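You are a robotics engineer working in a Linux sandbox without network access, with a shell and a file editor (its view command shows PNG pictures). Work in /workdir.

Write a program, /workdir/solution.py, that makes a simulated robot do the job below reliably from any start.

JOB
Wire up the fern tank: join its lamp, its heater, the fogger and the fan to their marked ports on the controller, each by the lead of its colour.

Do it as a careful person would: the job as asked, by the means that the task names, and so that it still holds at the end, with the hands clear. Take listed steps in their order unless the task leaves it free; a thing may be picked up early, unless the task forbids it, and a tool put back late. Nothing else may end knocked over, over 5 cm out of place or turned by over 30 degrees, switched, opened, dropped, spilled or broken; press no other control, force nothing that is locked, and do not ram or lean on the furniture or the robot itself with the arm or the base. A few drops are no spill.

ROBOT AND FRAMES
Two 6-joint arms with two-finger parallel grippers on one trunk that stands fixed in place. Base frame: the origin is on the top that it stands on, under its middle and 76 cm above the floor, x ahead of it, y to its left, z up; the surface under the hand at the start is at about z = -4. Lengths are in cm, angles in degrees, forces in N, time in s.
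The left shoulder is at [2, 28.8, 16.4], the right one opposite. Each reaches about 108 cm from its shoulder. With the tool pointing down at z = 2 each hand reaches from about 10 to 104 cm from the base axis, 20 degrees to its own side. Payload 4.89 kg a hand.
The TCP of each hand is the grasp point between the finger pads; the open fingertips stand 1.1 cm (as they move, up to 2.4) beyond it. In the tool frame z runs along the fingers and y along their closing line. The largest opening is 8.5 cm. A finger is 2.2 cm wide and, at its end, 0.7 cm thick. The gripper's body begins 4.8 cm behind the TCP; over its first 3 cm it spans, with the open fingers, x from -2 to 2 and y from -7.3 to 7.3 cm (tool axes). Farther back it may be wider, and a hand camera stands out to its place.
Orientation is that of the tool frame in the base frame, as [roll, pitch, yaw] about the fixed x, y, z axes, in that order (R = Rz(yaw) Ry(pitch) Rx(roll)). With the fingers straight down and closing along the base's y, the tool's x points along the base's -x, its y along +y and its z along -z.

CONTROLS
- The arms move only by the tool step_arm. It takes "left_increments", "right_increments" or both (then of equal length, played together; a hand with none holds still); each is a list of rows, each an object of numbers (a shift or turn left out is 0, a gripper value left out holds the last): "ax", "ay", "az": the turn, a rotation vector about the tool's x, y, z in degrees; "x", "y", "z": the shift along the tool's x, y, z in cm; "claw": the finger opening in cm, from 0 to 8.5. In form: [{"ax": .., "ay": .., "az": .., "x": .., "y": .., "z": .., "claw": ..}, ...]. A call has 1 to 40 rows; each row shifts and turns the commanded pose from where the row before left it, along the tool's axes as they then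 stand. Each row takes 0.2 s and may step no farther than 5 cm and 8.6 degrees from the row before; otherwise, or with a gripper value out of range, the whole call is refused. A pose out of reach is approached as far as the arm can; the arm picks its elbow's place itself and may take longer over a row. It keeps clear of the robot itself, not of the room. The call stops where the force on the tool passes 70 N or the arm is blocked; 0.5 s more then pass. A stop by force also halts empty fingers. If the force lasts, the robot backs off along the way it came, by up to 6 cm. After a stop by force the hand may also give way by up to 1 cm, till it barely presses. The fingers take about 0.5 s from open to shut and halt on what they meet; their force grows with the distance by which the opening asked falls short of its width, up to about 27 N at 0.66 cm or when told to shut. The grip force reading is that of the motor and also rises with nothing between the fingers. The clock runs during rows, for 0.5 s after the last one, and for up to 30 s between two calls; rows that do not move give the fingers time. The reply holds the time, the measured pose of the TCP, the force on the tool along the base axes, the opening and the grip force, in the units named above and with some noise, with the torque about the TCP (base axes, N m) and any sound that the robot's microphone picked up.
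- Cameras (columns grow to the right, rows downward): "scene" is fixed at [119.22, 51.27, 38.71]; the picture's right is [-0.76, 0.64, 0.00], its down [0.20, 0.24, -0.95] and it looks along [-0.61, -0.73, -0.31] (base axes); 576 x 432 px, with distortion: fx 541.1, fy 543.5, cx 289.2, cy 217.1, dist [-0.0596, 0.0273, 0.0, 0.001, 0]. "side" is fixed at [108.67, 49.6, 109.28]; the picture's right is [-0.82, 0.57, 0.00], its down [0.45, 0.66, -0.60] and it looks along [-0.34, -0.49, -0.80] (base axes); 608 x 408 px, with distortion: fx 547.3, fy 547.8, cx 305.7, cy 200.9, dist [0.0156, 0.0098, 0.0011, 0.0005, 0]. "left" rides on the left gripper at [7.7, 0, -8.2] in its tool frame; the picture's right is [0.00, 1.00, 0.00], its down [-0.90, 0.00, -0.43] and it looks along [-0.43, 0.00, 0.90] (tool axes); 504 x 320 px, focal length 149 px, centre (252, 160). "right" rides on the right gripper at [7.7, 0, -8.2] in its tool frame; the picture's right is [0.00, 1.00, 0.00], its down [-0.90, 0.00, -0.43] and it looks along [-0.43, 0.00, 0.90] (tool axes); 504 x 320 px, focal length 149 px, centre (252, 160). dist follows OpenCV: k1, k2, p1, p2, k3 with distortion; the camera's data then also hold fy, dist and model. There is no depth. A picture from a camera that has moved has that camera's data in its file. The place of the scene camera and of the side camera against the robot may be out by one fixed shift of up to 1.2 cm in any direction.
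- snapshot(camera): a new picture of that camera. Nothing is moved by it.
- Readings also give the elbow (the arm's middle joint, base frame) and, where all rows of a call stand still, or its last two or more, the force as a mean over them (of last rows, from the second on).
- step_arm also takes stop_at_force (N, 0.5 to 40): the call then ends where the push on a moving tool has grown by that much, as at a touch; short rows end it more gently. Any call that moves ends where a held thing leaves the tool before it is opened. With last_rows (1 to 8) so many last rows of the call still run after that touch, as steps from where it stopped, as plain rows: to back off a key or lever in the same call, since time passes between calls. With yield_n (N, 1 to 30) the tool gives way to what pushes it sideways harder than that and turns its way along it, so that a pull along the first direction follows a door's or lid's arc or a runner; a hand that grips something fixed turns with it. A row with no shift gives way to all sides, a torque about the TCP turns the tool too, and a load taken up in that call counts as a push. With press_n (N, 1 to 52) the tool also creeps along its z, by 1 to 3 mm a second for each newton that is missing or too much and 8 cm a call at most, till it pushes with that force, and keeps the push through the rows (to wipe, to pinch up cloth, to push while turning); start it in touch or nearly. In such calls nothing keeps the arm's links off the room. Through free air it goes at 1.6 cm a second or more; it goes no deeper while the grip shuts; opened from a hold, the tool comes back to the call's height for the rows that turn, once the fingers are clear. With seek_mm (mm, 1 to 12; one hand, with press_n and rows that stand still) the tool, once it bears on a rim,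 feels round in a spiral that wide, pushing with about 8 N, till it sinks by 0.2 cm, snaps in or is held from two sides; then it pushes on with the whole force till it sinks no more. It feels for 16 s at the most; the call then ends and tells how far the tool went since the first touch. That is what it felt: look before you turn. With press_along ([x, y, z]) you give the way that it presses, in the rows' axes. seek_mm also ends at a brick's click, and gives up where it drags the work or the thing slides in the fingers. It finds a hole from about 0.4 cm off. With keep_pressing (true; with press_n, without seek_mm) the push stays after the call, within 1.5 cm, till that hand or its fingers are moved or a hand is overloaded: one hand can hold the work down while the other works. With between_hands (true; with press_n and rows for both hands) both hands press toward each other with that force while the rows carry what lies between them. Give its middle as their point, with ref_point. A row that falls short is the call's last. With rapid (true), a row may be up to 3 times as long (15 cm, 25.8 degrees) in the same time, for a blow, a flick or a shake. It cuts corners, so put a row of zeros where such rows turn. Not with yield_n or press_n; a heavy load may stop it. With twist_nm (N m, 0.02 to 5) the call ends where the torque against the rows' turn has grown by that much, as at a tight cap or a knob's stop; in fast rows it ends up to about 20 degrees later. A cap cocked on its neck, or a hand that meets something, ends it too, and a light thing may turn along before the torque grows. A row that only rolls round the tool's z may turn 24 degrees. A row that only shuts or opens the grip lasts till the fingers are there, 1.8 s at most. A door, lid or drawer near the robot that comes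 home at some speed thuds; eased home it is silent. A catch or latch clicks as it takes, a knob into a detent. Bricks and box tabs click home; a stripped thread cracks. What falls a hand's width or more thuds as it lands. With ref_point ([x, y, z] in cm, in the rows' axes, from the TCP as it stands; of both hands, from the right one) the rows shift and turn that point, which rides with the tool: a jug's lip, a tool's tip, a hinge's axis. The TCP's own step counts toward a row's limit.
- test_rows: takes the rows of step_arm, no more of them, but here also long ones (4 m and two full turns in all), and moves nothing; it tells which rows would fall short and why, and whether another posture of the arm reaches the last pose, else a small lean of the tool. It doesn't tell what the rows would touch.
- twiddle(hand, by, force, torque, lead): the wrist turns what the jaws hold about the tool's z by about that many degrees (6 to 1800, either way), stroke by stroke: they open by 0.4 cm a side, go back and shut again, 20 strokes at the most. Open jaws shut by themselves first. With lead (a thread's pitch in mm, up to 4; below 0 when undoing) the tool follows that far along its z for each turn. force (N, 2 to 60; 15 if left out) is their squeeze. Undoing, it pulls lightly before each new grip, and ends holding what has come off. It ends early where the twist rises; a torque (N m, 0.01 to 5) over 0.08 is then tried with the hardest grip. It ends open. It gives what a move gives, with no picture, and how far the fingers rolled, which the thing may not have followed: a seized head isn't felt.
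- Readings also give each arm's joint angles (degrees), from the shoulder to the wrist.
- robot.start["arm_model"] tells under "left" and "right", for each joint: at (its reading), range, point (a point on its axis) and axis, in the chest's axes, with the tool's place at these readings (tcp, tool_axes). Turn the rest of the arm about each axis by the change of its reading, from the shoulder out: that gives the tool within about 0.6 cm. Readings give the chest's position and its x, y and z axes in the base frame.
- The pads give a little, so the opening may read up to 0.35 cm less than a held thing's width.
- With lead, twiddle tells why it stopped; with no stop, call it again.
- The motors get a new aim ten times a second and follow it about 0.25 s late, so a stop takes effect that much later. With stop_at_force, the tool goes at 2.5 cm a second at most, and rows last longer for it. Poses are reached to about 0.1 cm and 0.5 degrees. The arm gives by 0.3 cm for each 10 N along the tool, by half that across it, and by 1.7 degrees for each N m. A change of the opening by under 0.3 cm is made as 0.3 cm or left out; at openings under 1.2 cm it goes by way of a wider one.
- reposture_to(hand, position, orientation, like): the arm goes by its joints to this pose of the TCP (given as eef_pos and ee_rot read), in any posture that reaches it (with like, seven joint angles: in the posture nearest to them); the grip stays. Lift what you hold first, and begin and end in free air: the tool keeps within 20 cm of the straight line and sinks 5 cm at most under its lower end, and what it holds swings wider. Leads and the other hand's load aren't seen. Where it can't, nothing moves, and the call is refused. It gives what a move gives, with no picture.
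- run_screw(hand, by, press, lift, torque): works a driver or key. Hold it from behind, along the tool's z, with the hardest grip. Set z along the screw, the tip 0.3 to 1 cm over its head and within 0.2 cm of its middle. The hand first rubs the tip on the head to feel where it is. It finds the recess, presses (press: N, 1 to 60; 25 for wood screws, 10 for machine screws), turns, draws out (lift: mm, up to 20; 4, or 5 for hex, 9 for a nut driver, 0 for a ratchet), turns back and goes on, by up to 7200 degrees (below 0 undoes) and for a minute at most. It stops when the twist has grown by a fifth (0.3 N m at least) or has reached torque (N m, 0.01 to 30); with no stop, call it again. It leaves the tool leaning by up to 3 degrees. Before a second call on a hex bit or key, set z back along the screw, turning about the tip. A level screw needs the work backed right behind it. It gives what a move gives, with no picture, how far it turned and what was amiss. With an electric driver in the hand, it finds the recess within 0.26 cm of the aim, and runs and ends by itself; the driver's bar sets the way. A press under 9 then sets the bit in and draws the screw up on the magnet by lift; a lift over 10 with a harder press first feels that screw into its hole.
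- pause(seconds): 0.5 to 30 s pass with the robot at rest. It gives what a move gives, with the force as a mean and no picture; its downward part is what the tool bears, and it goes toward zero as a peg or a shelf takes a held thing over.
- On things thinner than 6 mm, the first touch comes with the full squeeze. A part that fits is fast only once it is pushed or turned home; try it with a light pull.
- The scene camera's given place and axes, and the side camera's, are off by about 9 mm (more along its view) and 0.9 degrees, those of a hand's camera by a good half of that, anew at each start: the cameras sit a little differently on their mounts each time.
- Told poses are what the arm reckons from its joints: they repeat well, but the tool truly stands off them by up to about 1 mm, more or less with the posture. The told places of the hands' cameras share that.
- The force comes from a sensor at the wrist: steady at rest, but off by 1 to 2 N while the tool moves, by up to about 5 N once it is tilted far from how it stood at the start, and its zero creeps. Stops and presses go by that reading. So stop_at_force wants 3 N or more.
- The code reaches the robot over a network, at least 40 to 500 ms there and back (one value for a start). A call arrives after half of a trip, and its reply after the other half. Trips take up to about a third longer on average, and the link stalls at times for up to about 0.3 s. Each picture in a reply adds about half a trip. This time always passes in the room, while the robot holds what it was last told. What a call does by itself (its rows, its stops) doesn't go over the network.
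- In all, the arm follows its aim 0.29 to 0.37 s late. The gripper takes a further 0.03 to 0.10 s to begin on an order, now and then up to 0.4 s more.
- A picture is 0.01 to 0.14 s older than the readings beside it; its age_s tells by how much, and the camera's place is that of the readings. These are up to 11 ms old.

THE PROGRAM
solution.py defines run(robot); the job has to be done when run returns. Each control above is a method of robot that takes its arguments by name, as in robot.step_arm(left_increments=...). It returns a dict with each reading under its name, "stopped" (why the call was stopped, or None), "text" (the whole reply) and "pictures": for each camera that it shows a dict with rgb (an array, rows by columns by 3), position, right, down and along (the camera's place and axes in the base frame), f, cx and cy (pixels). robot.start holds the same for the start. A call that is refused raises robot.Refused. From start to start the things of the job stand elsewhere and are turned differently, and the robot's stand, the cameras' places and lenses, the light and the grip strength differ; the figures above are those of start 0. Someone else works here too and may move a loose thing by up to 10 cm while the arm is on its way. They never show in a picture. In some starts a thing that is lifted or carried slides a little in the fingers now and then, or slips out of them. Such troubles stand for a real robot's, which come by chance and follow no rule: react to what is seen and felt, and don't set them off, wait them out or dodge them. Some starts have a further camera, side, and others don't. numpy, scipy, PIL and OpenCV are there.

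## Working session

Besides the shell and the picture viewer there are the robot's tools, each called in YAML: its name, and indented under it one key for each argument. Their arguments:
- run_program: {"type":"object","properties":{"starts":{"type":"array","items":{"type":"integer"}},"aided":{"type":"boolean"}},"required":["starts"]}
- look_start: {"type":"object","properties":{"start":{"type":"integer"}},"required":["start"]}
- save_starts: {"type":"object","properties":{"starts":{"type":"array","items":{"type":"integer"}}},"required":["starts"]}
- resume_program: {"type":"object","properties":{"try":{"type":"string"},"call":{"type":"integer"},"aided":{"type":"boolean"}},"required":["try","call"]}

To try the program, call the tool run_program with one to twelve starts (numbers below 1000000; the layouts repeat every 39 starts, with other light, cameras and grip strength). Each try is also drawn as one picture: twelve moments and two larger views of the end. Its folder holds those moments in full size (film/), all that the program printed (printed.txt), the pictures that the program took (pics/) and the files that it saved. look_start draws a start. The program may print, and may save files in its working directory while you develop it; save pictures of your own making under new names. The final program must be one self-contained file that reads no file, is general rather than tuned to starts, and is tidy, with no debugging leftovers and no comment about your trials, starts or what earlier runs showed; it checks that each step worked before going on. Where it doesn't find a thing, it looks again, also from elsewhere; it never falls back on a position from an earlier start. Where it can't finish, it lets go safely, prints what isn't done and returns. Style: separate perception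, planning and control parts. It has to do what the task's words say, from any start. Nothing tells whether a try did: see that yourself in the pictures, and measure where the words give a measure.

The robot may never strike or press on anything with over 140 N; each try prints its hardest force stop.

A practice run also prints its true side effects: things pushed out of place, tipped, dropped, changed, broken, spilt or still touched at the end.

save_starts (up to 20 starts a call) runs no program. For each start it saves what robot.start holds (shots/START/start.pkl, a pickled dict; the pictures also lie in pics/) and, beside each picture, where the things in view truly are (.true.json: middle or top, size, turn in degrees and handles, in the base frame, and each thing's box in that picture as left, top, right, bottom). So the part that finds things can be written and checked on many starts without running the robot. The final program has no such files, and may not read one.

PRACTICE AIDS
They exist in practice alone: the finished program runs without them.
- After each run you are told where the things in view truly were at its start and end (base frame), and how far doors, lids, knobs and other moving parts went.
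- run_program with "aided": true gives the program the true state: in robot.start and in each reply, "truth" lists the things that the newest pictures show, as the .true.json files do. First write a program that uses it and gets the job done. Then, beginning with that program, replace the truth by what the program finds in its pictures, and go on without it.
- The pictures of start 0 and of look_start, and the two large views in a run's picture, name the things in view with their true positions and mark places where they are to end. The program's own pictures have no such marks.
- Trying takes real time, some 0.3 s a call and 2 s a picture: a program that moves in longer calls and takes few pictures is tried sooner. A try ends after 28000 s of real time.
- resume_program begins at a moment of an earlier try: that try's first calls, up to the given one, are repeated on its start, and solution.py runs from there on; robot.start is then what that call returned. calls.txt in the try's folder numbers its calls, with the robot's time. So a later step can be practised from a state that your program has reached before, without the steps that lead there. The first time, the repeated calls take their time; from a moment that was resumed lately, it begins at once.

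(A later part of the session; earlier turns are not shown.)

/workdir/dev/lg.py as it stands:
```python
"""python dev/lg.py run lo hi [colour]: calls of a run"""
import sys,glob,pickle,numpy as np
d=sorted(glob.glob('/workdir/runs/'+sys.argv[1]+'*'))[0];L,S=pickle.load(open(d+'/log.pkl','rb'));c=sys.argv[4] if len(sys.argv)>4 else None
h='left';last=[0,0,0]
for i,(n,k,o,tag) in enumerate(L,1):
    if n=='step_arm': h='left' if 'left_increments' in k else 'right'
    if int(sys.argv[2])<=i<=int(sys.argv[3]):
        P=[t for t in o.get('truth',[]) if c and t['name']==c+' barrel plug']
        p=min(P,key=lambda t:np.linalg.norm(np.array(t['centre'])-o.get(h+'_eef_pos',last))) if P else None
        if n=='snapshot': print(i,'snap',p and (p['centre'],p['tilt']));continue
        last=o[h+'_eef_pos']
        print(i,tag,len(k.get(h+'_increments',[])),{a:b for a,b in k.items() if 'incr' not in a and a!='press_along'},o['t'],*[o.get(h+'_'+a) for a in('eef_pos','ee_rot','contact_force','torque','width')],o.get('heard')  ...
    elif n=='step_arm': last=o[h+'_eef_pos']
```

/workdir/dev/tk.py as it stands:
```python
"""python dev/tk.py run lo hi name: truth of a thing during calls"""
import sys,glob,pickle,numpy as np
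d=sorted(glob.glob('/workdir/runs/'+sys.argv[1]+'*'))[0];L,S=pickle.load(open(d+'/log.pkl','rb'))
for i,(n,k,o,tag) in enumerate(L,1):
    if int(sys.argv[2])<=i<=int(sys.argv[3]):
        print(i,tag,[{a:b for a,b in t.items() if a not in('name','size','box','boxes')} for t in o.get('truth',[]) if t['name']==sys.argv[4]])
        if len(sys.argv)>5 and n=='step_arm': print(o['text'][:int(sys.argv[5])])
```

View /workdir/dev/z2.png

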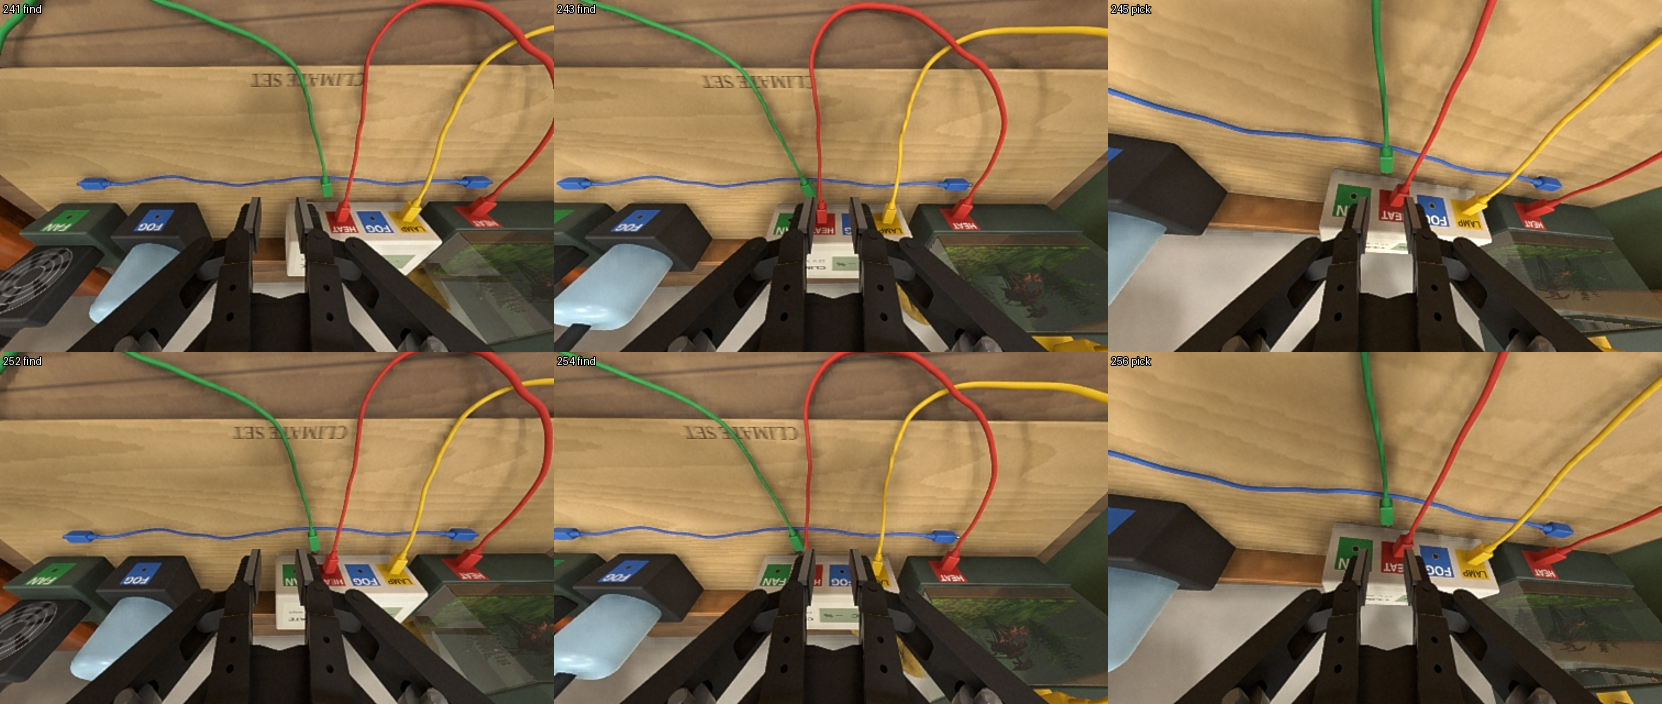

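View /workdir/dev/z.png

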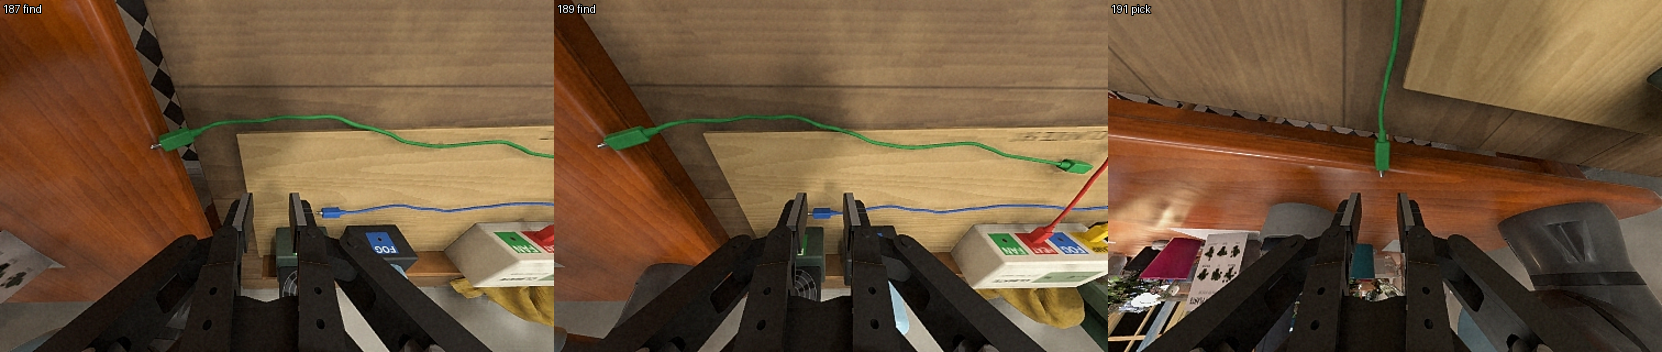

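```bash
cd /workdir && for a in "480 274 280" "494 276 282"; do set -- $a; python dev/lg.py 054_start$1 $2 $3 green | sed "s/{'ref_point[^}]*}/{rock}/;s/(left hand.*the  *(/ (/" | cut -c1-170; python dev/tk.py 054_start$1 $2 $3 "airing fan" | cut -c1-90; done; python dev/lg.py 054_start607 96 101 red | sed "s/{'ref_point[^}]*}/{rock}/;s/(right hand.*the  *(/ (/" | cut -c1-170;  python dev/lg.py 054_start441 80 86 yellow | sed "s/{'ref_point[^}]*}/{rock}/;s/(right hand.*the  *(/ (/" | cut -c1-170
```

```text
274 snap ([34.8, -22.8, 2.9], 91)
275 insert 8 {} 579.8 [30.68, -23.16, 1.93] [-179.9, 30.2, 92.2] [-0.7, 2.1, 1.0] [-0.19, -0.1, -0.01] 1.33    ([30.7, -24.5, -0.2], 91)
276 insert 18 {'stop_at_force': 18.0} 582.0 [30.62, -23.94, 1.96] [-179.8, 30.2, 92.2] [-0.6, 1.7, 1.2] [-0.12, -0.08, -0.03] 1.33   stopped in row 6 (left hand): the for
277 insert 10 {rock} 585.1 [30.69, -24.8, 2.43] [-179.9, 23.7, 92.2] [-2.2, 15.3, 6.0] [0.07, -0.05, -0.03] 1.33    ([30.7, -25.9, 0.2], 85)
278 insert 10 {rock} 588.2 [30.71, -24.77, 1.74] [-179.7, 35.2, 91.9] [-5.3, 23.7, 8.3] [0.3, -0.04, -0.23] 1.33 snap   ([30.7, -26.3, -0.2], 96)
279 insert 1 {} 589.6 [30.71, -24.72, 1.68] [180.0, 36.3, 91.9] [-2.5, 3.6, 6.2] [-0.06, -0.03, -0.18] 1.33    ([30.7, -26.3, -0.2], 97)
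280 insert 1 {} 591.5 [30.72, -24.72, 1.68] [180.0, 36.2, 91.9] [-0.6, 1.4, 1.2] [-0.09, -0.08, -0.02] 2.39    ([30.8, -26.3, -0.1], 94)
274 aim [{'centre': [30.9, -32.7, 3.9], 'yaw': -179.0, 'tilt': 0, 'foot_top_z': [-3.0, 10.
275 insert [{'centre': [30.9, -32.7, 3.9], 'yaw': -179.0, 'tilt': 0, 'foot_top_z': [-3.0, 
276 insert [{'centre': [30.9, -32.7, 3.9], 'yaw': -179.0, 'tilt': 0, 'foot_top_z': [-3.0, 
277 insert [{'centre': [30.9, -32.7, 3.9], 'yaw': -179.0, 'tilt': 0, 'foot_top_z': [-3.0, 
278 insert [{'centre': [30.9, -32.8, 3.9], 'yaw': -179.0, 'tilt': 0, 'foot_top_z': [-3.0, 
279 insert [{'centre': [30.9, -32.8, 3.9], 'yaw': -179.0, 'tilt': 0, 'foot_top_z': [-3.0, 
280 insert [{'centre': [30.9, -32.8, 3.9], 'yaw': -179.0, 'tilt': 0, 'foot_top_z': [-3.0, 
276 snap ([34.7, -21.8, 3.0], 90)
277 insert 8 {} 466.8 [30.61, -22.21, 2.02] [-180.0, 30.2, 90.9] [0.6, 0.6, 0.8] [-0.01, 0.11, 0.0] 1.32    ([30.6, -23.5, -0.1], 90)
278 insert 18 {'stop_at_force': 18.0} 468.8 [30.65, -23.21, 2.03] [-180.0, 30.3, 90.9] [0.0, 0.5, 3.1] [-0.04, 0.11, -0.02] 1.32   stopped in row 7 (left hand): the force
279 insert 10 {rock} 471.6 [30.68, -24.07, 2.44] [-180.0, 23.4, 91.0] [-0.4, 18.8, 6.4] [0.18, 0.07, 0.01] 1.27    ([30.7, -25.2, 0.2], 84)
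280 insert 10 {rock} 474.3 [30.64, -24.02, 1.77] [-179.9, 35.3, 91.1] [-1.8, 22.5, 8.8] [0.42, 0.09, -0.12] 1.27 snap   ([30.7, -25.5, -0.2], 96)
281 insert 1 {} 475.3 [30.65, -24.0, 1.74] [-179.9, 35.8, 91.0] [0.0, 9.6, 6.8] [0.17, 0.07, -0.04] 1.27    ([30.7, -25.5, -0.2], 96)
282 insert 1 {} 476.2 [30.65, -23.99, 1.73] [-179.9, 35.9, 91.0] [0.5, 5.1, 6.0] [0.11, 0.09, -0.05] 1.27    ([30.7, -25.5, -0.2], 96)
276 aim [{'centre': [30.7, -31.9, 3.9], 'yaw': -180.0, 'tilt': 0, 'foot_top_z': [-3.0, 10.
277 insert [{'centre': [30.7, -31.9, 3.9], 'yaw': -180.0, 'tilt': 0, 'foot_top_z': [-3.0, 
278 insert [{'centre': [30.7, -31.9, 3.9], 'yaw': -180.0, 'tilt': 0, 'foot_top_z': [-3.0, 
279 insert [{'centre': [30.8, -32.0, 3.9], 'yaw': -180.0, 'tilt': 0, 'foot_top_z': [-3.0, 
280 insert [{'centre': [30.8, -32.0, 3.9], 'yaw': -179.0, 'tilt': 0, 'foot_top_z': [-3.0, 
281 insert [{'centre': [30.8, -32.0, 3.9], 'yaw': -179.0, 'tilt': 0, 'foot_top_z': [-3.0, 
282 insert [{'centre': [30.8, -32.0, 3.9], 'yaw': -179.0, 'tilt': 0, 'foot_top_z': [-3.0, 
96 snap ([89.1, -17.7, 2.2], 90)
97 insert 8 {} 184.3 [93.11, -18.32, 1.48] [156.9, 28.2, 76.1] [1.0, 0.7, -0.6] [-0.11, 0.14, -0.06] 1.32    ([93.8, -19.7, -0.5], 90)
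98 insert 18 {'stop_at_force': 18.0} 186.8 [92.91, -19.31, 1.52] [157.0, 28.3, 76.0] [-2.7, 2.0, 1.1] [-0.17, 0.11, -0.16] 1.32   stopped in row 8  ([93.6, -20.7, -0.4], 
99 insert 10 {rock} 189.8 [92.71, -20.09, 1.94] [158.4, 21.7, 79.1] [-1.1, 18.8, 0.2] [0.22, 0.14, -0.01] 1.29    ([93.5, -21.2, -0.2], 84)
100 insert 10 {rock} 192.7 [92.96, -20.05, 1.3] [155.9, 32.3, 73.8] [-0.3, 21.8, 2.9] [0.37, 0.16, 0.01] 1.29 snap   ([93.6, -21.6, -0.5], 94)
101 insert 1 {} 193.8 [92.98, -20.03, 1.27] [155.7, 32.8, 73.3] [-2.4, 11.7, 3.3] [0.07, 0.17, -0.11] 1.29    ([93.6, -21.6, -0.6], 95)
80 insert 8 {} 156.1 [88.13, -21.88, 15.42] [173.9, 30.0, 86.8] [1.9, 0.6, -2.3] [-0.27, 0.25, -0.13] 1.27    ([88.4, -23.1, 13.2], 93)
81 insert 17 {'stop_at_force': 18.0} 159.6 [88.04, -23.46, 15.45] [174.1, 29.4, 87.2] [1.8, 3.2, -2.0] [-0.12, 0.22, -0.1] 1.27   stopped in row 14  ([88.3, -24.7, 13.3],
82 insert 8 {rock} 162.1 [88.05, -23.66, 15.78] [174.4, 23.8, 87.5] [1.1, 2.3, -2.7] [-0.12, 0.22, -0.08] 1.27    ([88.3, -24.7, 13.5], 88)
83 insert 10 {'stop_at_force': 18.0} 164.6 [88.01, -23.93, 15.76] [174.3, 23.6, 87.6] [2.0, 6.3, -2.0] [-0.18, 0.09, 0.06] 1.27 snap  stopped in row 8  ([88.3, -24.9, 13.
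84 insert 1 {} 166.3 [88.01, -23.93, 15.76] [174.3, 23.6, 87.6] [0.9, 0.7, -1.7] [-0.23, 0.12, -0.05] 2.4    ([88.3, -24.9, 13.5], 89)
85 insert 5 {} 168.3 [88.23, -21.5, 18.91] [174.5, 29.9, 86.6] [0.2, 1.4, -1.5] [-0.32, 0.04, -0.03] 2.4    ([88.3, -24.9, 13.5], 89)
86 park 5 {} 170.2 [82.8, -17.07, 20.02] [179.8, 30.0, 89.8] [1.3, 0.8, -1.5] [-0.24, 0.19, -0.1] 2.4    ([88.3, -24.9, 13.5], 89)
```

```bash
cd /workdir; wc -l src/*.py; cat src/a_base.py
```

```text
  121 src/a_base.py
  499 src/b_perc.py
  269 src/c_plan.py
  214 src/d_ctrl.py
  279 src/e_job.py
 1382 total
"""Wire up the fern tank: plug each coloured lead into its device and its controller port.

The hand cameras find the coloured labels and the loose plugs. Each plug is pinched by its sides, the
socket's hole is measured with the plug in hand, and the plug is pushed in until it is heard to snap.
A last look over all sockets finds plugs that have come out again.

Units are cm, degrees and N. Positions are in the base frame unless a name says otherwise.
"""
import itertools
from dataclasses import dataclass
from functools import lru_cache

import cv2
import numpy as np
from scipy import ndimage
from scipy.optimize import least_squares, minimize
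from scipy.spatial.transform import Rotation

# ---------------------------------------------------------------------------
# Geometry of the kit and the hand
# ---------------------------------------------------------------------------

DEVICES = {"yellow": "lamp", "red": "heater", "blue": "fogger", "green": "fan"}
TANK_PARTS = ("lamp", "heater")

UP = np.array([0.0, 0.0, 1.0])
TABLE_Z = -4.0
BOARD_Z = -3.0
PLUG_WIDTH = 1.3
PLUG_LENGTH = 2.7
BARREL_LENGTH = 0.9
PLUG_TIP = np.array([PLUG_LENGTH / 2 + BARREL_LENGTH, 0.0, 0.0])
CABLE_WIDTH = 0.4
LABEL_HALF_WIDTH = 1.8
LABEL_BELOW = 1.3
LABEL_ABOVE = 2.3
LABEL_REGION = np.array([[15.0, -45.0, -1.2], [110.0, -8.0, 15.0]])
BOARD_OUTLINE = np.array([[-49.0, -11.5], [33.0, 17.5]])
HOUSINGS = {
    "port": np.array([[0.0, -3.0, -4.0], [10.0, 3.0, 3.9]]),
    "heater": np.array([[0.0, -4.6, -4.0], [10.0, 15.6, 16.7]]),
    "lamp": np.array([[0.0, -4.6, -16.0], [10.0, 15.6, 3.4]]),
    "fogger": np.array([[0.0, -4.6, -4.0], [10.0, 4.6, 15.3]]),
    "fan": np.array([[0.0, -4.6, -4.0], [10.0, 4.6, 11.1]]),
}
PAD_HALF_WIDTH = 1.1
PAD_THICKNESS = 0.65
PAD_BEVEL = 0.18
CAMERA_PLACE = np.array([7.7, 0.0, -8.2])
CAMERA_AXES = Rotation.from_euler("zy", [90.0, -25.5], degrees=True).as_matrix()


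def turn(rotation_vector):
    return Rotation.from_rotvec(rotation_vector, degrees=True).as_matrix()


def turn_between(first, second):
    """Rotation vector, in the axes of `first`, that takes it to `second`."""
    return Rotation.from_matrix(first.T @ second).as_rotvec(degrees=True)


def level(heading):
    """Axes of an upright thing whose x points along the heading."""
    return turn([0.0, 0.0, heading])


def wrap(angle):
    return (angle + 180.0) % 360.0 - 180.0


def box_corners(low, high):
    return np.array(list(itertools.product(*zip(low, high))), float)


@dataclass
class Pose:
    position: np.ndarray
    axes: np.ndarray

    @property
    def heading(self):
        return np.degrees(np.arctan2(self.axes[1, 0], self.axes[0, 0]))

    def shifted(self, shift):
        return Pose(self.position + shift, self.axes)

    def points(self, local):
        return self.position + np.asarray(local) @ self.axes.T

    def carrying(self, local):
        """The pose of a thing that is fixed to this frame."""
        return Pose(self.points(local.position), self.axes @ local.axes)

    def toward(self, other, share):
        return Pose(self.position + share * (other.position - self.position),
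                    self.axes @ turn(share * turn_between(self.axes, other.axes)))

    def steps_to(self, other, shift, angle):
        return max(np.linalg.norm(other.position - self.position) / shift,
                   np.linalg.norm(turn_between(self.axes, other.axes)) / angle)


def fingertip_reach(opening):
    """How far the fingertips stand beyond the TCP; the fingers swing on parallel links."""
    return np.sqrt(5.75 ** 2 - (opening / 2 - 0.57) ** 2) - 3.3


def finger_parts(opening):
    """Corners of the convex parts of both fingers and the palm, in tool axes."""
    inner, tip = opening / 2, fingertip_reach(opening)
    swing = np.arcsin(3.7 / 5.75) - np.arcsin((inner - 0.57) / 5.75)
    knuckle_y, knuckle_z = 3.75 + 3.15 * np.cos(swing), -8.6 + 3.15 * np.sin(swing)
    profiles = [
        (PAD_HALF_WIDTH, [(inner, tip), (inner + PAD_THICKNESS, tip), (inner, tip - 3.8), (inner + 0.8, tip - 3.8)]),
        (0.8, [(inner + 0.7, tip - 1.0), (inner + 1.3, tip - 1.4), (inner + 3.1, tip - 4.8), (inner + 0.5, tip - 5.0)]),
        (1.2, [(inner + 3.1, tip - 4.8), (knuckle_y, knuckle_z), (3.0, -9.0), (inner + 1.5, tip - 5.0)]),
        (1.9, [(inner + 0.1, tip - 4.2), (inner + 1.3, tip - 4.2), (2.0, -7.0), (0.7, -7.0)]),
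    ]
    return [np.array([[x, side * y, z] for x in (-half, half) for y, z in profile])
            for half, profile in profiles for side in (-1, 1)] + [box_corners([-2.5, -3, -8], [2.5, 3, -4.8])]
```

```bash
cd /workdir; cat src/c_plan.py
```

```text
# ---------------------------------------------------------------------------
# Planning
# ---------------------------------------------------------------------------

GRASP_TILT = 30.0
GRASP_OPENING = 2.8
GRASP_SETBACK = 0.25
ELBOW_CEILING = 45.2
FOREARM_RADIUS = 6.3
NO_LITTER = np.zeros((0, 3))
ROLLS = sorted(range(-45, 46, 5), key=abs)


class Trouble(Exception):
    """A step did not work."""


@dataclass
class Grasp:
    """Only a square grasp holds a plug well enough to push it home."""
    pose: Pose
    above: Pose
    opening: float
    square: bool


def grip(heading, tilt, roll=0.0):
    """Tool axes facing along the heading, camera behind: leaning back by tilt and sideways by roll."""
    return level(heading) @ turn([roll, 0, 0]) @ np.diag([-1.0, 1.0, -1.0]) @ turn([0, -tilt, 0])


def is_square(skew, roll, tilt):
    return tilt == GRASP_TILT and abs(roll) <= (10 if abs(skew) <= 8 else 5)


def posture(base, shoulder, elbow, pitch, side, spin):
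    """Joint angles; pitch is how far the tool is raised from straight down."""
    return np.array([base, shoulder, 0.0, elbow, shoulder + elbow + pitch, side, spin])


# Skew, roll and tilt of the hand against a plug, best first.
GRASP_ANGLES = sorted(
    itertools.product((0, 8, -8, 16, -16, 24, -24), range(-25, 26, 5), np.arange(GRASP_TILT, -31, -15)),
    key=lambda a: (not is_square(*a), abs(a[0]) + 2 * abs(a[1]) + 2 * (GRASP_TILT - a[2])))
SQUARE_ANGLES = [angles for angles in GRASP_ANGLES if is_square(*angles)]
# Fingers that lean sideways would shut above a thin cable.
CABLE_ANGLES = list(itertools.product((0, 25, -25, 50, -50), [0], (GRASP_TILT, 10, 45)))

LEFT_GATE = Pose(np.array([48.0, 10.0, 22.0]), grip(-90, 10))
LEFT_REST = Pose(np.array([45.0, 55.0, 28.0]), grip(0, 0))
RIGHT_GATE = posture(18, 50, 58, 50, 90, 114)
RIGHT_REST = posture(-4, 50, 58, 50, 90, 114)

# Rows of positions from which the left hand looks for the bench, clear of the right hand.
SURVEY_STATIONS = [[(45, 2, 12), (62, 2, 12), (79, 2, 12)],
                   [(83, 0, 10), (70, 0, 10), (54, 0, 10), (38, 0, 10)],
                   [(40, 6, 16), (56, 6, 16), (72, 6, 16), (84, 6, 16)]]
# Along the bench, out from it, height, skew and tilt.
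SIGHTING_STATIONS = [(-9, 8, 4, 25, 35), (-3, 5, 6, 0, 42), (5, 9, 3, 0, 12), (12, 6, 5, -25, 35)]
INSPECTION_STATIONS = [(-30, 9, 8, 0, 12), (-17, 9, 8, 0, 12), (2, 8, 8, 0, 25), (4, 9, 17, 0, 35)]
# Where else to look for a plug: along the bench from where it was expected, and out from the bench.
SEARCH_STEPS = [(0, 24), (-16, 9), (16, 9), (-16, 24), (16, 24), (-32, 14), (32, 14)]


class Kinematics:
    MOVING = [0, 1, 3, 4, 5, 6]

    def __init__(self, model, chest, elbow_ceiling):
        self.zero, self.range = np.array(model["at"]), np.array(model["range"])
        self.pivots, self.axes = np.array(model["point"]) + chest, np.array(model["axis"])
        self.tool = Pose(np.array(model["tcp"]) + chest, np.array(model["tool_axes"]).T)
        self.elbow_ceiling = elbow_ceiling

    def forward(self, joints):
        """The tool's pose, and each moving joint's pivot and axis."""
        rotation, shift, pivots, axes = np.eye(3), np.zeros(3), [], []
        for k in self.MOVING:
            pivots.append(rotation @ self.pivots[k] + shift)
            axes.append(rotation @ self.axes[k] / np.linalg.norm(self.axes[k]))
            step = cv2.Rodrigues(axes[-1] * np.radians(joints[k] - self.zero[k]))[0]
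            rotation, shift = step @ rotation, step @ (shift - pivots[-1]) + pivots[-1]
        return Pose(rotation @ self.tool.position + shift, rotation @ self.tool.axes), np.array(pivots), np.array(axes)

    def solve(self, pose, near):
        """Joint angles for a pose, not fully stretched and with the elbow low enough; else None."""
        joints = np.array(near, float)
        for _ in range(60):
            reached, pivots, axes = self.forward(joints)
            error = np.append(pose.position - reached.position, 30 * cv2.Rodrigues(pose.axes @ reached.axes.T)[0])
            if np.linalg.norm(error) < 0.01:
                in_range = np.all((joints >= self.range[:, 0]) & (joints <= self.range[:, 1]))
                return joints if in_range and joints[3] > 24 and pivots[2, 2] < self.elbow_ceiling else None
            jacobian = np.vstack([np.cross(axes, reached.position - pivots).T, 30 * axes.T])
            change = np.degrees(jacobian.T @ np.linalg.solve(jacobian @ jacobian.T + np.eye(6), error))
            joints[self.MOVING] += change * min(1.0, 15 / np.abs(change).max())
            joints[3] = max(joints[3], 10.0)
        return None

    def poses(self, postures):
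        return [self.forward(joints)[0] for joints in postures]


def sweep(first, last):
    """The postures on the way while all joints move evenly from one posture to another."""
    return list(np.linspace(first, last, int(np.abs(last - first).max() / 2) + 2)[1:])


@lru_cache
def hand_points(opening):
    """Points over the surface of the hand and wrist, in tool axes."""
    parts = finger_parts(opening) + [box_corners([6.0, -2.0, -10.0], [9.4, 2.0, -7.0]),
                                     box_corners([-6.8, -2.0, -13.0], [-4.0, 2.0, -8.5])]
    points = [np.linspace(a, b, 4) for corners in parts for a, b in itertools.combinations(corners, 2)]
    angles = np.radians(np.arange(0, 360, 30))
    points += [np.c_[4.4 * np.cos(angles), 4.4 * np.sin(angles), 0 * angles + z] for z in range(-9, -31, -2)]
    return np.unique(np.vstack(points).round(1), axis=0)


def route_under_shelf(joints):
    """Postures that bring the right arm from between the wall, a bracket and the shelf to under that shelf."""
    base, shoulder, _, elbow, _, _, spin = joints
    route = []
    if shoulder + elbow < 92:
        # The wrist stands as high as the shelf: it first backs away and sinks.
        route += [posture(base + 4, shoulder - 4, bend, 0, 90, spin) for bend in (elbow + 8, 136)]
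        elbow = 130
    if shoulder < -5:
        route += [posture(base, shoulder, elbow + 15, 45, 80, spin), posture(base, shoulder, 156, 70, 70, 0),
                  posture(-36, shoulder, 156, 70, 62, 0), posture(-36, -9, 156.5, 75, 62, 0),
                  posture(-22, 3, 156, 75, 62, 0), posture(0, 5, 148, 70, 62, 0)]
    else:
        route += [posture(base, shoulder, elbow + 1, 25, 90, spin), posture(base, 4, 135, 65, 80, spin)]
    return route + [posture(25, 6, 140, 65, 80, 10), posture(51, 8, 120, 20, 90, 30), posture(51, 30, 88, 0, 90, 40),
                    posture(51, 56, 48, 0, 90, 80), posture(24, 56, 48, 0, 90, 114)]


class Planner:
    """Finds poses and paths for one hand that are in reach and clear of the housings."""

    def __init__(self, kinematics, bench, seed):
        self.kinematics, self.bench, self.seed = kinematics, bench, seed

    def forearm_gap(self, postures):
        """How near the forearm's far end comes to a housing."""
        ends = np.array([self.kinematics.forward(joints)[1][3] for joints in postures])
        return self.bench.distance(ends).min() - FOREARM_RADIUS

    def solve(self, pose, near):
        joints = self.kinematics.solve(pose, near)
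        return joints if joints is not None and self.forearm_gap([joints]) > 0.6 else None

    def reaches(self, *poses):
        return all(self.solve(pose, self.seed) is not None for pose in poses)

    def clearance(self, poses, opening):
        points = hand_points(opening)
        return min(self.bench.distance(pose.points(points)).min() for pose in poses)

    def least_roll(self, poses_for):
        """The sideways lean nearest to none at which all of `poses_for(roll)` are in reach."""
        for roll in ROLLS:
            if self.reaches(*poses_for(roll)):
                return roll
        raise Trouble("a place is out of reach")

    def reachable(self, position, heading, tilt):
        """A pose in reach at the position, or else as little nearer to the robot as it takes."""
        for back, roll in itertools.product(range(0, 25, 4), ROLLS):
            pose = Pose(position - back * level(self.bench.heading)[:, 0], grip(heading, tilt, roll))
            if self.reaches(pose):
                return pose
        raise Trouble("a place is out of reach")

    def grasp(self, plug, litter, angles=GRASP_ANGLES):
        """The best way to take a plug; where another lead lies beside it, the fingertips stay above that."""
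        beside = np.abs((litter - plug.middle) @ level(plug.heading) + [0.6, 0, 0])
        crowded = np.sum((beside[:, 0] < 1.3) & (beside[:, 1] < 2.0)) > 3
        for skew, roll, tilt in angles:
            opening = GRASP_OPENING + abs(skew) / 60
            axes = grip(plug.heading + skew, tilt, roll)
            tips = np.vstack(finger_parts(opening - 0.6)[:2]) @ axes.T
            pinch = plug.middle - GRASP_SETBACK * level(plug.heading)[:, 0]
            position = pinch - axes @ [-0.1, 0, fingertip_reach(PLUG_WIDTH) - 0.5]
            position[2] = plug.middle[2] - PLUG_WIDTH / 2 + 0.1 + crowded * CABLE_WIDTH - tips[:, 2].min()
            pose = Pose(position, axes)
            above = pose.shifted(4.5 * level(plug.heading + skew) @ turn([roll, 0, 0]) @ UP)
            if self.clearance([pose, pose.toward(above, 0.5), above], opening) > 0.6 and self.reaches(pose, above):
                return Grasp(pose, above, opening, not crowded and is_square(skew, roll, tilt))
        return None

    def cable_grasp(self, places):
        """A way to take a cable at the first of the places, each with its heading, that allows it."""
        stand_ins = (Plug("", place + (PLUG_WIDTH - CABLE_WIDTH) / 2 * UP, heading + flip)
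                     for place, heading in places for flip in (0, 180))
        return next(filter(None, (self.grasp(plug, NO_LITTER, CABLE_ANGLES) for plug in stand_ins)), None)

    def resting_pose(self, held, near, heading, view, litter):
        """A pose that lays the held plug on clear ground near a place, to be taken squarely even if it turns."""
        along = np.clip(self.bench.local(near)[0], -42, 14) + np.arange(-4, 11, 2)
        places = np.array([self.bench.place(a, out, 0) for a in along for out in (7, 9, 11, 13, 22, 24, 26, 28)])
        places[:, 2] = self.bench.floor(places) + PLUG_WIDTH / 2
        room = np.linalg.norm(places[:, None] - litter, axis=2).min(1, initial=3.5)
        costs = np.linalg.norm((places - near)[:, :2], axis=1) - 12 * room + 15 * ~view.shows(places)
        options = itertools.product(range(len(places)), (0, 30, -30, 60, -60, 90, -90, 135, -135))
        for k, change in sorted(options, key=lambda o: costs[o[0]] + abs(o[1]) / 10)[:120]:
            axes = level(heading + change) @ held.axes.T
            pose = Pose(places[k] - axes @ held.position, axes)
            poses = pose, pose.shifted(5 * UP)
            grasps = (self.grasp(Plug("", places[k], heading + change + spring), litter, SQUARE_ANGLES)
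                      for spring in (-24, 24))
            if (self.clearance(poses, GRASP_OPENING) > 1.5 and self.reaches(*poses)
                    and all(grasp and grasp.square for grasp in grasps)):
                return pose
        raise Trouble("there is no room to lay the plug down")

    def viewpoint(self, held, socket, side):
        """A pose with the held plug beside a socket, from which the camera sees the hole past the fingers."""
        def pose(roll):
            axes = level(socket.heading) @ turn([roll, 0, 0])
            height = max(3.5, (2.5 - 4.2 * side * axes[2, 1]) / axes[2, 2])
            return holding_pose(held, socket.hole + axes @ [-2.8, 4.2 * side, height], socket.heading, roll)

        return pose(self.least_roll(lambda roll: [pose(roll)]))

    def way_in(self, held, socket):
        """A function that gives the tool's pose for a place of the held plug's tip: into, across and up from a hole."""
        def pose(offset, roll):
            return holding_pose(held, socket.hole + level(socket.heading) @ offset, socket.heading, roll)

        least = self.least_roll(lambda roll: [pose([1.2, 0, 0], roll), pose([-3, 0, 3], roll)])
        return lambda *offset: pose(offset, least)

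    def path(self, joints, goal, opening):
        """Poses from the present posture to the goal; by way of the free lane if a housing is in the way."""
        start = self.kinematics.forward(joints)[0]
        needed = min(1.5, self.clearance([start, goal], opening) - 0.2)
        for out in (None, 9.0, 14.0):
            stops = [start, goal] if out is None else [start, self.in_lane(start, out), self.in_lane(goal, out), goal]
            vias = [a.toward(b, share) for a, b in zip(stops, stops[1:])
                    for share in np.linspace(0, 1, int(a.steps_to(b, 6, 25)) + 2)[1:]]
            postures = [joints]
            for via in vias:
                solved = self.solve(via, postures[-1])
                if solved is not None:
                    postures += sweep(postures[-1], solved)
            poses = self.kinematics.poses(postures[1:])
            if (solved is not None and self.clearance(poses, opening) > needed
                    and self.forearm_gap(postures) > min(0.3, self.forearm_gap([joints]) - 0.1)):
                return poses
        raise Trouble("no clear path")

    def in_lane(self, pose, out):
        along, present, height = self.bench.local(pose.position)
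        return Pose(self.bench.place(along, max(out, present), height), pose.axes)


def pinched(tool, plug):
    """Where a plug sits in the tool's axes once the pads have shut on its sides."""
    x, _, z = tool.axes.T @ level(plug.heading)[:, 0]
    position = tool.axes.T @ (plug.middle - tool.position) * [1, 0, 1]
    return Pose(position, np.diag([-1.0, 1.0, -1.0]) @ turn([0, np.degrees(np.arctan2(z, -x)), 0]))


def holding_pose(held, tip, heading, roll):
    """The tool pose that puts the held plug's tip at a place, pointing level along the heading."""
    axes = level(heading) @ turn([roll, 0, 0]) @ held.axes.T
    return Pose(tip - axes @ held.points(PLUG_TIP), axes)
```

```bash
cd /workdir; cat src/d_ctrl.py
```

```text
# ---------------------------------------------------------------------------
# Control
# ---------------------------------------------------------------------------

TOUCH_FORCE = 5.0
PUSH_FORCE = 18.0
ROCK_FORCE = 20.0
PULL_FORCE = 8.0
ARM_GIVE = 0.03
PUSH_DEPTH = 2.5
TIPPING_HEIGHT = 8.0
# Across and up from the hole.
PUSH_OFFSETS = [(0, 0), (0, -0.4), (0, 0.4), (0.4, 0), (-0.4, 0)]
# Turns about the plug's axes, each from where the one before ended; tip down first, as the cable's weight lifts it.
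ROCK_SWINGS = [(0, 6, 0), (0, -12, 0), (0, 6, 6), (0, 0, -12), (0, 0, 6)]
TRIES = 7
REPAIR_ROUNDS = 2


def shift_row(shift):
    return dict(zip("xyz", map(float, shift)))


class Hand:
    """One arm with its gripper and camera."""

    def __init__(self, robot, side, elbow_ceiling):
        self.robot, self.side, self.reply = robot, side, robot.start
        self.kinematics = Kinematics(robot.start["arm_model"][side], np.array(robot.start["chest position"]),
                                     elbow_ceiling)
        self.mount = Pose(CAMERA_PLACE, CAMERA_AXES)
        self.planner = None
        self.held, self.colour, self.latched = None, None, False

    def reading(self, name):
        return np.array(self.reply[f"{self.side}_{name}"], float)

    @property
    def pose(self):
        axes = Rotation.from_euler("xyz", self.reading("ee_rot"), degrees=True).as_matrix()
        return Pose(self.reading("eef_pos"), axes)

    @property
    def joints(self):
        return self.reading("joint angles")

    @property
    def force(self):
        return self.reading("contact_force")

    @property
    def opening(self):
        return float(self.reading("width"))

    @property
    def holds_plug(self):
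        return self.held is not None and abs(self.opening - PLUG_WIDTH) < 0.25

    def step(self, rows, **options):
        try:
            self.reply = self.robot.step_arm(**{f"{self.side}_increments": rows}, **options)
        except self.robot.Refused as refusal:
            raise Trouble(f"a move was refused: {refusal}") from refusal
        heard = str(self.reply.get("heard"))
        if "snap" in heard or "pop" in heard:
            self.latched = heard.rfind("snap") > heard.rfind("pop")
        return self.reply["stopped"]

    def rows_through(self, poses, shift, angle):
        """Rows that lead through the poses with a soft start and end, at most `shift` and `angle` each."""
        poses = [self.pose, *poses]
        marks = np.cumsum([0.0] + [a.steps_to(b, shift, angle) + 1e-6 for a, b in zip(poses, poses[1:])])
        count = int(marks[-1]) + 3
        speeds = np.minimum(1.0, np.minimum(np.arange(count) + 0.5, count - 0.5 - np.arange(count)) / 2)
        rows, last = [], poses[0]
        for index in np.interp(np.cumsum(speeds) / speeds.sum() * marks[-1], marks, np.arange(len(poses))):
            k = min(int(index), len(poses) - 2)
            pose = poses[k].toward(poses[k + 1], index - k)
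            values = [*(last.axes.T @ (pose.position - last.position)), *turn_between(last.axes, pose.axes)]
            rows.append(dict(zip(("x", "y", "z", "ax", "ay", "az"), map(float, values))))
            last = pose
        return rows

    def follow(self, poses, shift=3.0, angle=7.0):
        way = [self.pose, *poses]
        for course in (poses, poses[-1:]):
            rows = self.rows_through(course, shift, angle)
            for first in range(0, len(rows), 40):
                stopped = self.step(rows[first:first + 40])
                if "leant on" in self.reply["text"]:
                    self.back_off(way)
                    raise Trouble(f"the {self.side} arm met something")
                if stopped:
                    raise Trouble(f"the {self.side} arm {stopped}")
            if self.pose.steps_to(poses[-1], 1.5, 5.0) < 1:
                return
        raise Trouble(f"the {self.side} arm fell short")

    def back_off(self, way):
        """Go back a little along the way that the hand came."""
        gaps = np.array([self.pose.steps_to(pose, 4.0, 12.0) for pose in way])
        k = max((k for k in range(gaps.argmin()) if gaps[k] > 1), default=0)
        self.move(self.pose.toward(way[k], 1 / max(gaps[k], 1)))

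    def move(self, pose):
        """A short, slow move whose end need not be exact."""
        self.step(self.rows_through([pose], 1.5, 5.0))

    def feel_toward(self, pose, shift):
        """Go toward a pose until something is touched."""
        self.step(self.rows_through([pose], shift, 5.0)[:40], stop_at_force=TOUCH_FORCE)

    def travel(self, goal, shift=3.0):
        self.follow(self.planner.path(self.joints, goal, self.opening), shift)

    def take_posture(self, joints):
        self.follow(self.kinematics.poses(sweep(self.joints, joints)), 2.5, 4.0)

    def set_opening(self, opening):
        self.step([{"claw": float(opening)}])

    def release(self, opening=GRASP_OPENING):
        self.set_opening(opening)
        self.held = None

    def look(self):
        picture = self.robot.snapshot(camera=self.side)["pictures"][self.side]
        axes = np.array([picture["right"], picture["down"], picture["along"]]).T @ CAMERA_AXES.T
        return View(picture, Pose(np.array(picture["position"]) - axes @ CAMERA_PLACE, axes), self.mount, self.opening)

    def look_from(self, stations):
        """A picture from each (along, out, height, skew, tilt) before the bench that the hand can get to."""
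        bench, views = self.planner.bench, []
        for along, out, height, skew, tilt in stations:
            try:
                goal = self.planner.reachable(bench.place(along, out, height), bench.heading - 90 + skew, tilt)
                path = self.planner.path(self.joints, goal, self.opening)
            except Trouble:
                continue
            self.follow(path)
            views.append(self.look())
        return views

    def calibrate(self):
        """Find the camera's mount from the fingers' outline, against another background if it is faint."""
        home, fits = self.pose, []
        for spin in (0, 30, -30):
            if spin:
                self.follow([Pose(home.position, home.axes @ turn([0, 0, spin]))])
            views = []
            for opening in (8.5, 2.0):
                self.set_opening(opening)
                views.append(self.look())
            fits.append(calibrate_mount(views))
            self.mount, quality = max(fits, key=lambda fit: fit[1])
            if quality > 0.42:
                return

    def depth(self, socket, point):
        """How far a point of the tool stands beyond a socket's face."""
        return (self.pose.points(point) - socket.hole) @ level(socket.heading)[:, 0]

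    def push(self, socket):
        """Push the held plug along its axis, only so far that a device cannot be tipped over."""
        count = max(1, round((PUSH_DEPTH - self.depth(socket, self.held.points(PLUG_TIP))) / 0.2))
        self.step([shift_row(0.2 * self.held.axes[:, 0])] * count, stop_at_force=PUSH_FORCE)

    def rock(self, socket):
        """Swing the held plug about its tip, one way after another, and press it on until it snaps in."""
        tip, axis = self.held.points(PLUG_TIP).tolist(), self.held.axes[:, 0].tolist()
        for swing in ROCK_SWINGS:
            if self.latched or not self.holds_plug:
                return
            rows = [dict(zip(("ax", "ay", "az"), map(float, self.held.axes @ swing / 8)))] * 8
            if socket.hole[2] < TIPPING_HEIGHT:
                self.step(rows + [{"x": 0.0}] * 2, ref_point=tip, press_n=ROCK_FORCE, press_along=axis)
            else:
                self.step(rows, ref_point=tip)
                self.push(socket)
                self.ease_off()

    def ease_off(self):
        """Take most of the push off the held plug."""
        axis = self.held.axes[:, 0]
        for _ in range(2):
            load = -self.force @ self.pose.axes @ axis
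            if load > 8:
                self.step([shift_row(-ARM_GIVE * (load - 4) * axis)])

    def grip_farther_back(self, distance):
        """Shift the fingers back along a plug that stands in its socket."""
        self.set_opening(PLUG_WIDTH + 0.6)
        self.step([shift_row(-distance / 2 * self.held.axes[:, 0])] * 2)
        self.set_opening(0)

    def push_home(self, socket):
        """Push the held plug into a socket, with further goes if it sticks; tell whether it was heard to snap in."""
        self.latched = False
        self.push(socket)
        self.ease_off()
        fingers_touch = self.depth(socket, [-PAD_HALF_WIDTH, 0, fingertip_reach(PLUG_WIDTH)]) > -0.25
        if not self.latched and self.holds_plug and fingers_touch:
            self.grip_farther_back(0.9)
            self.push(socket)
        self.rock(socket)
        self.ease_off()
        return self.latched

    def draw_back(self, poses, unloaded):
        """Draw the held plug back and up; tell whether it came free, rather than stick or bring the device along."""
        stopped = self.step(self.rows_through(poses, 0.5, 5.0), stop_at_force=PULL_FORCE)
        return not self.holds_plug or not stopped and np.linalg.norm(self.force - unloaded) < 2.5
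```

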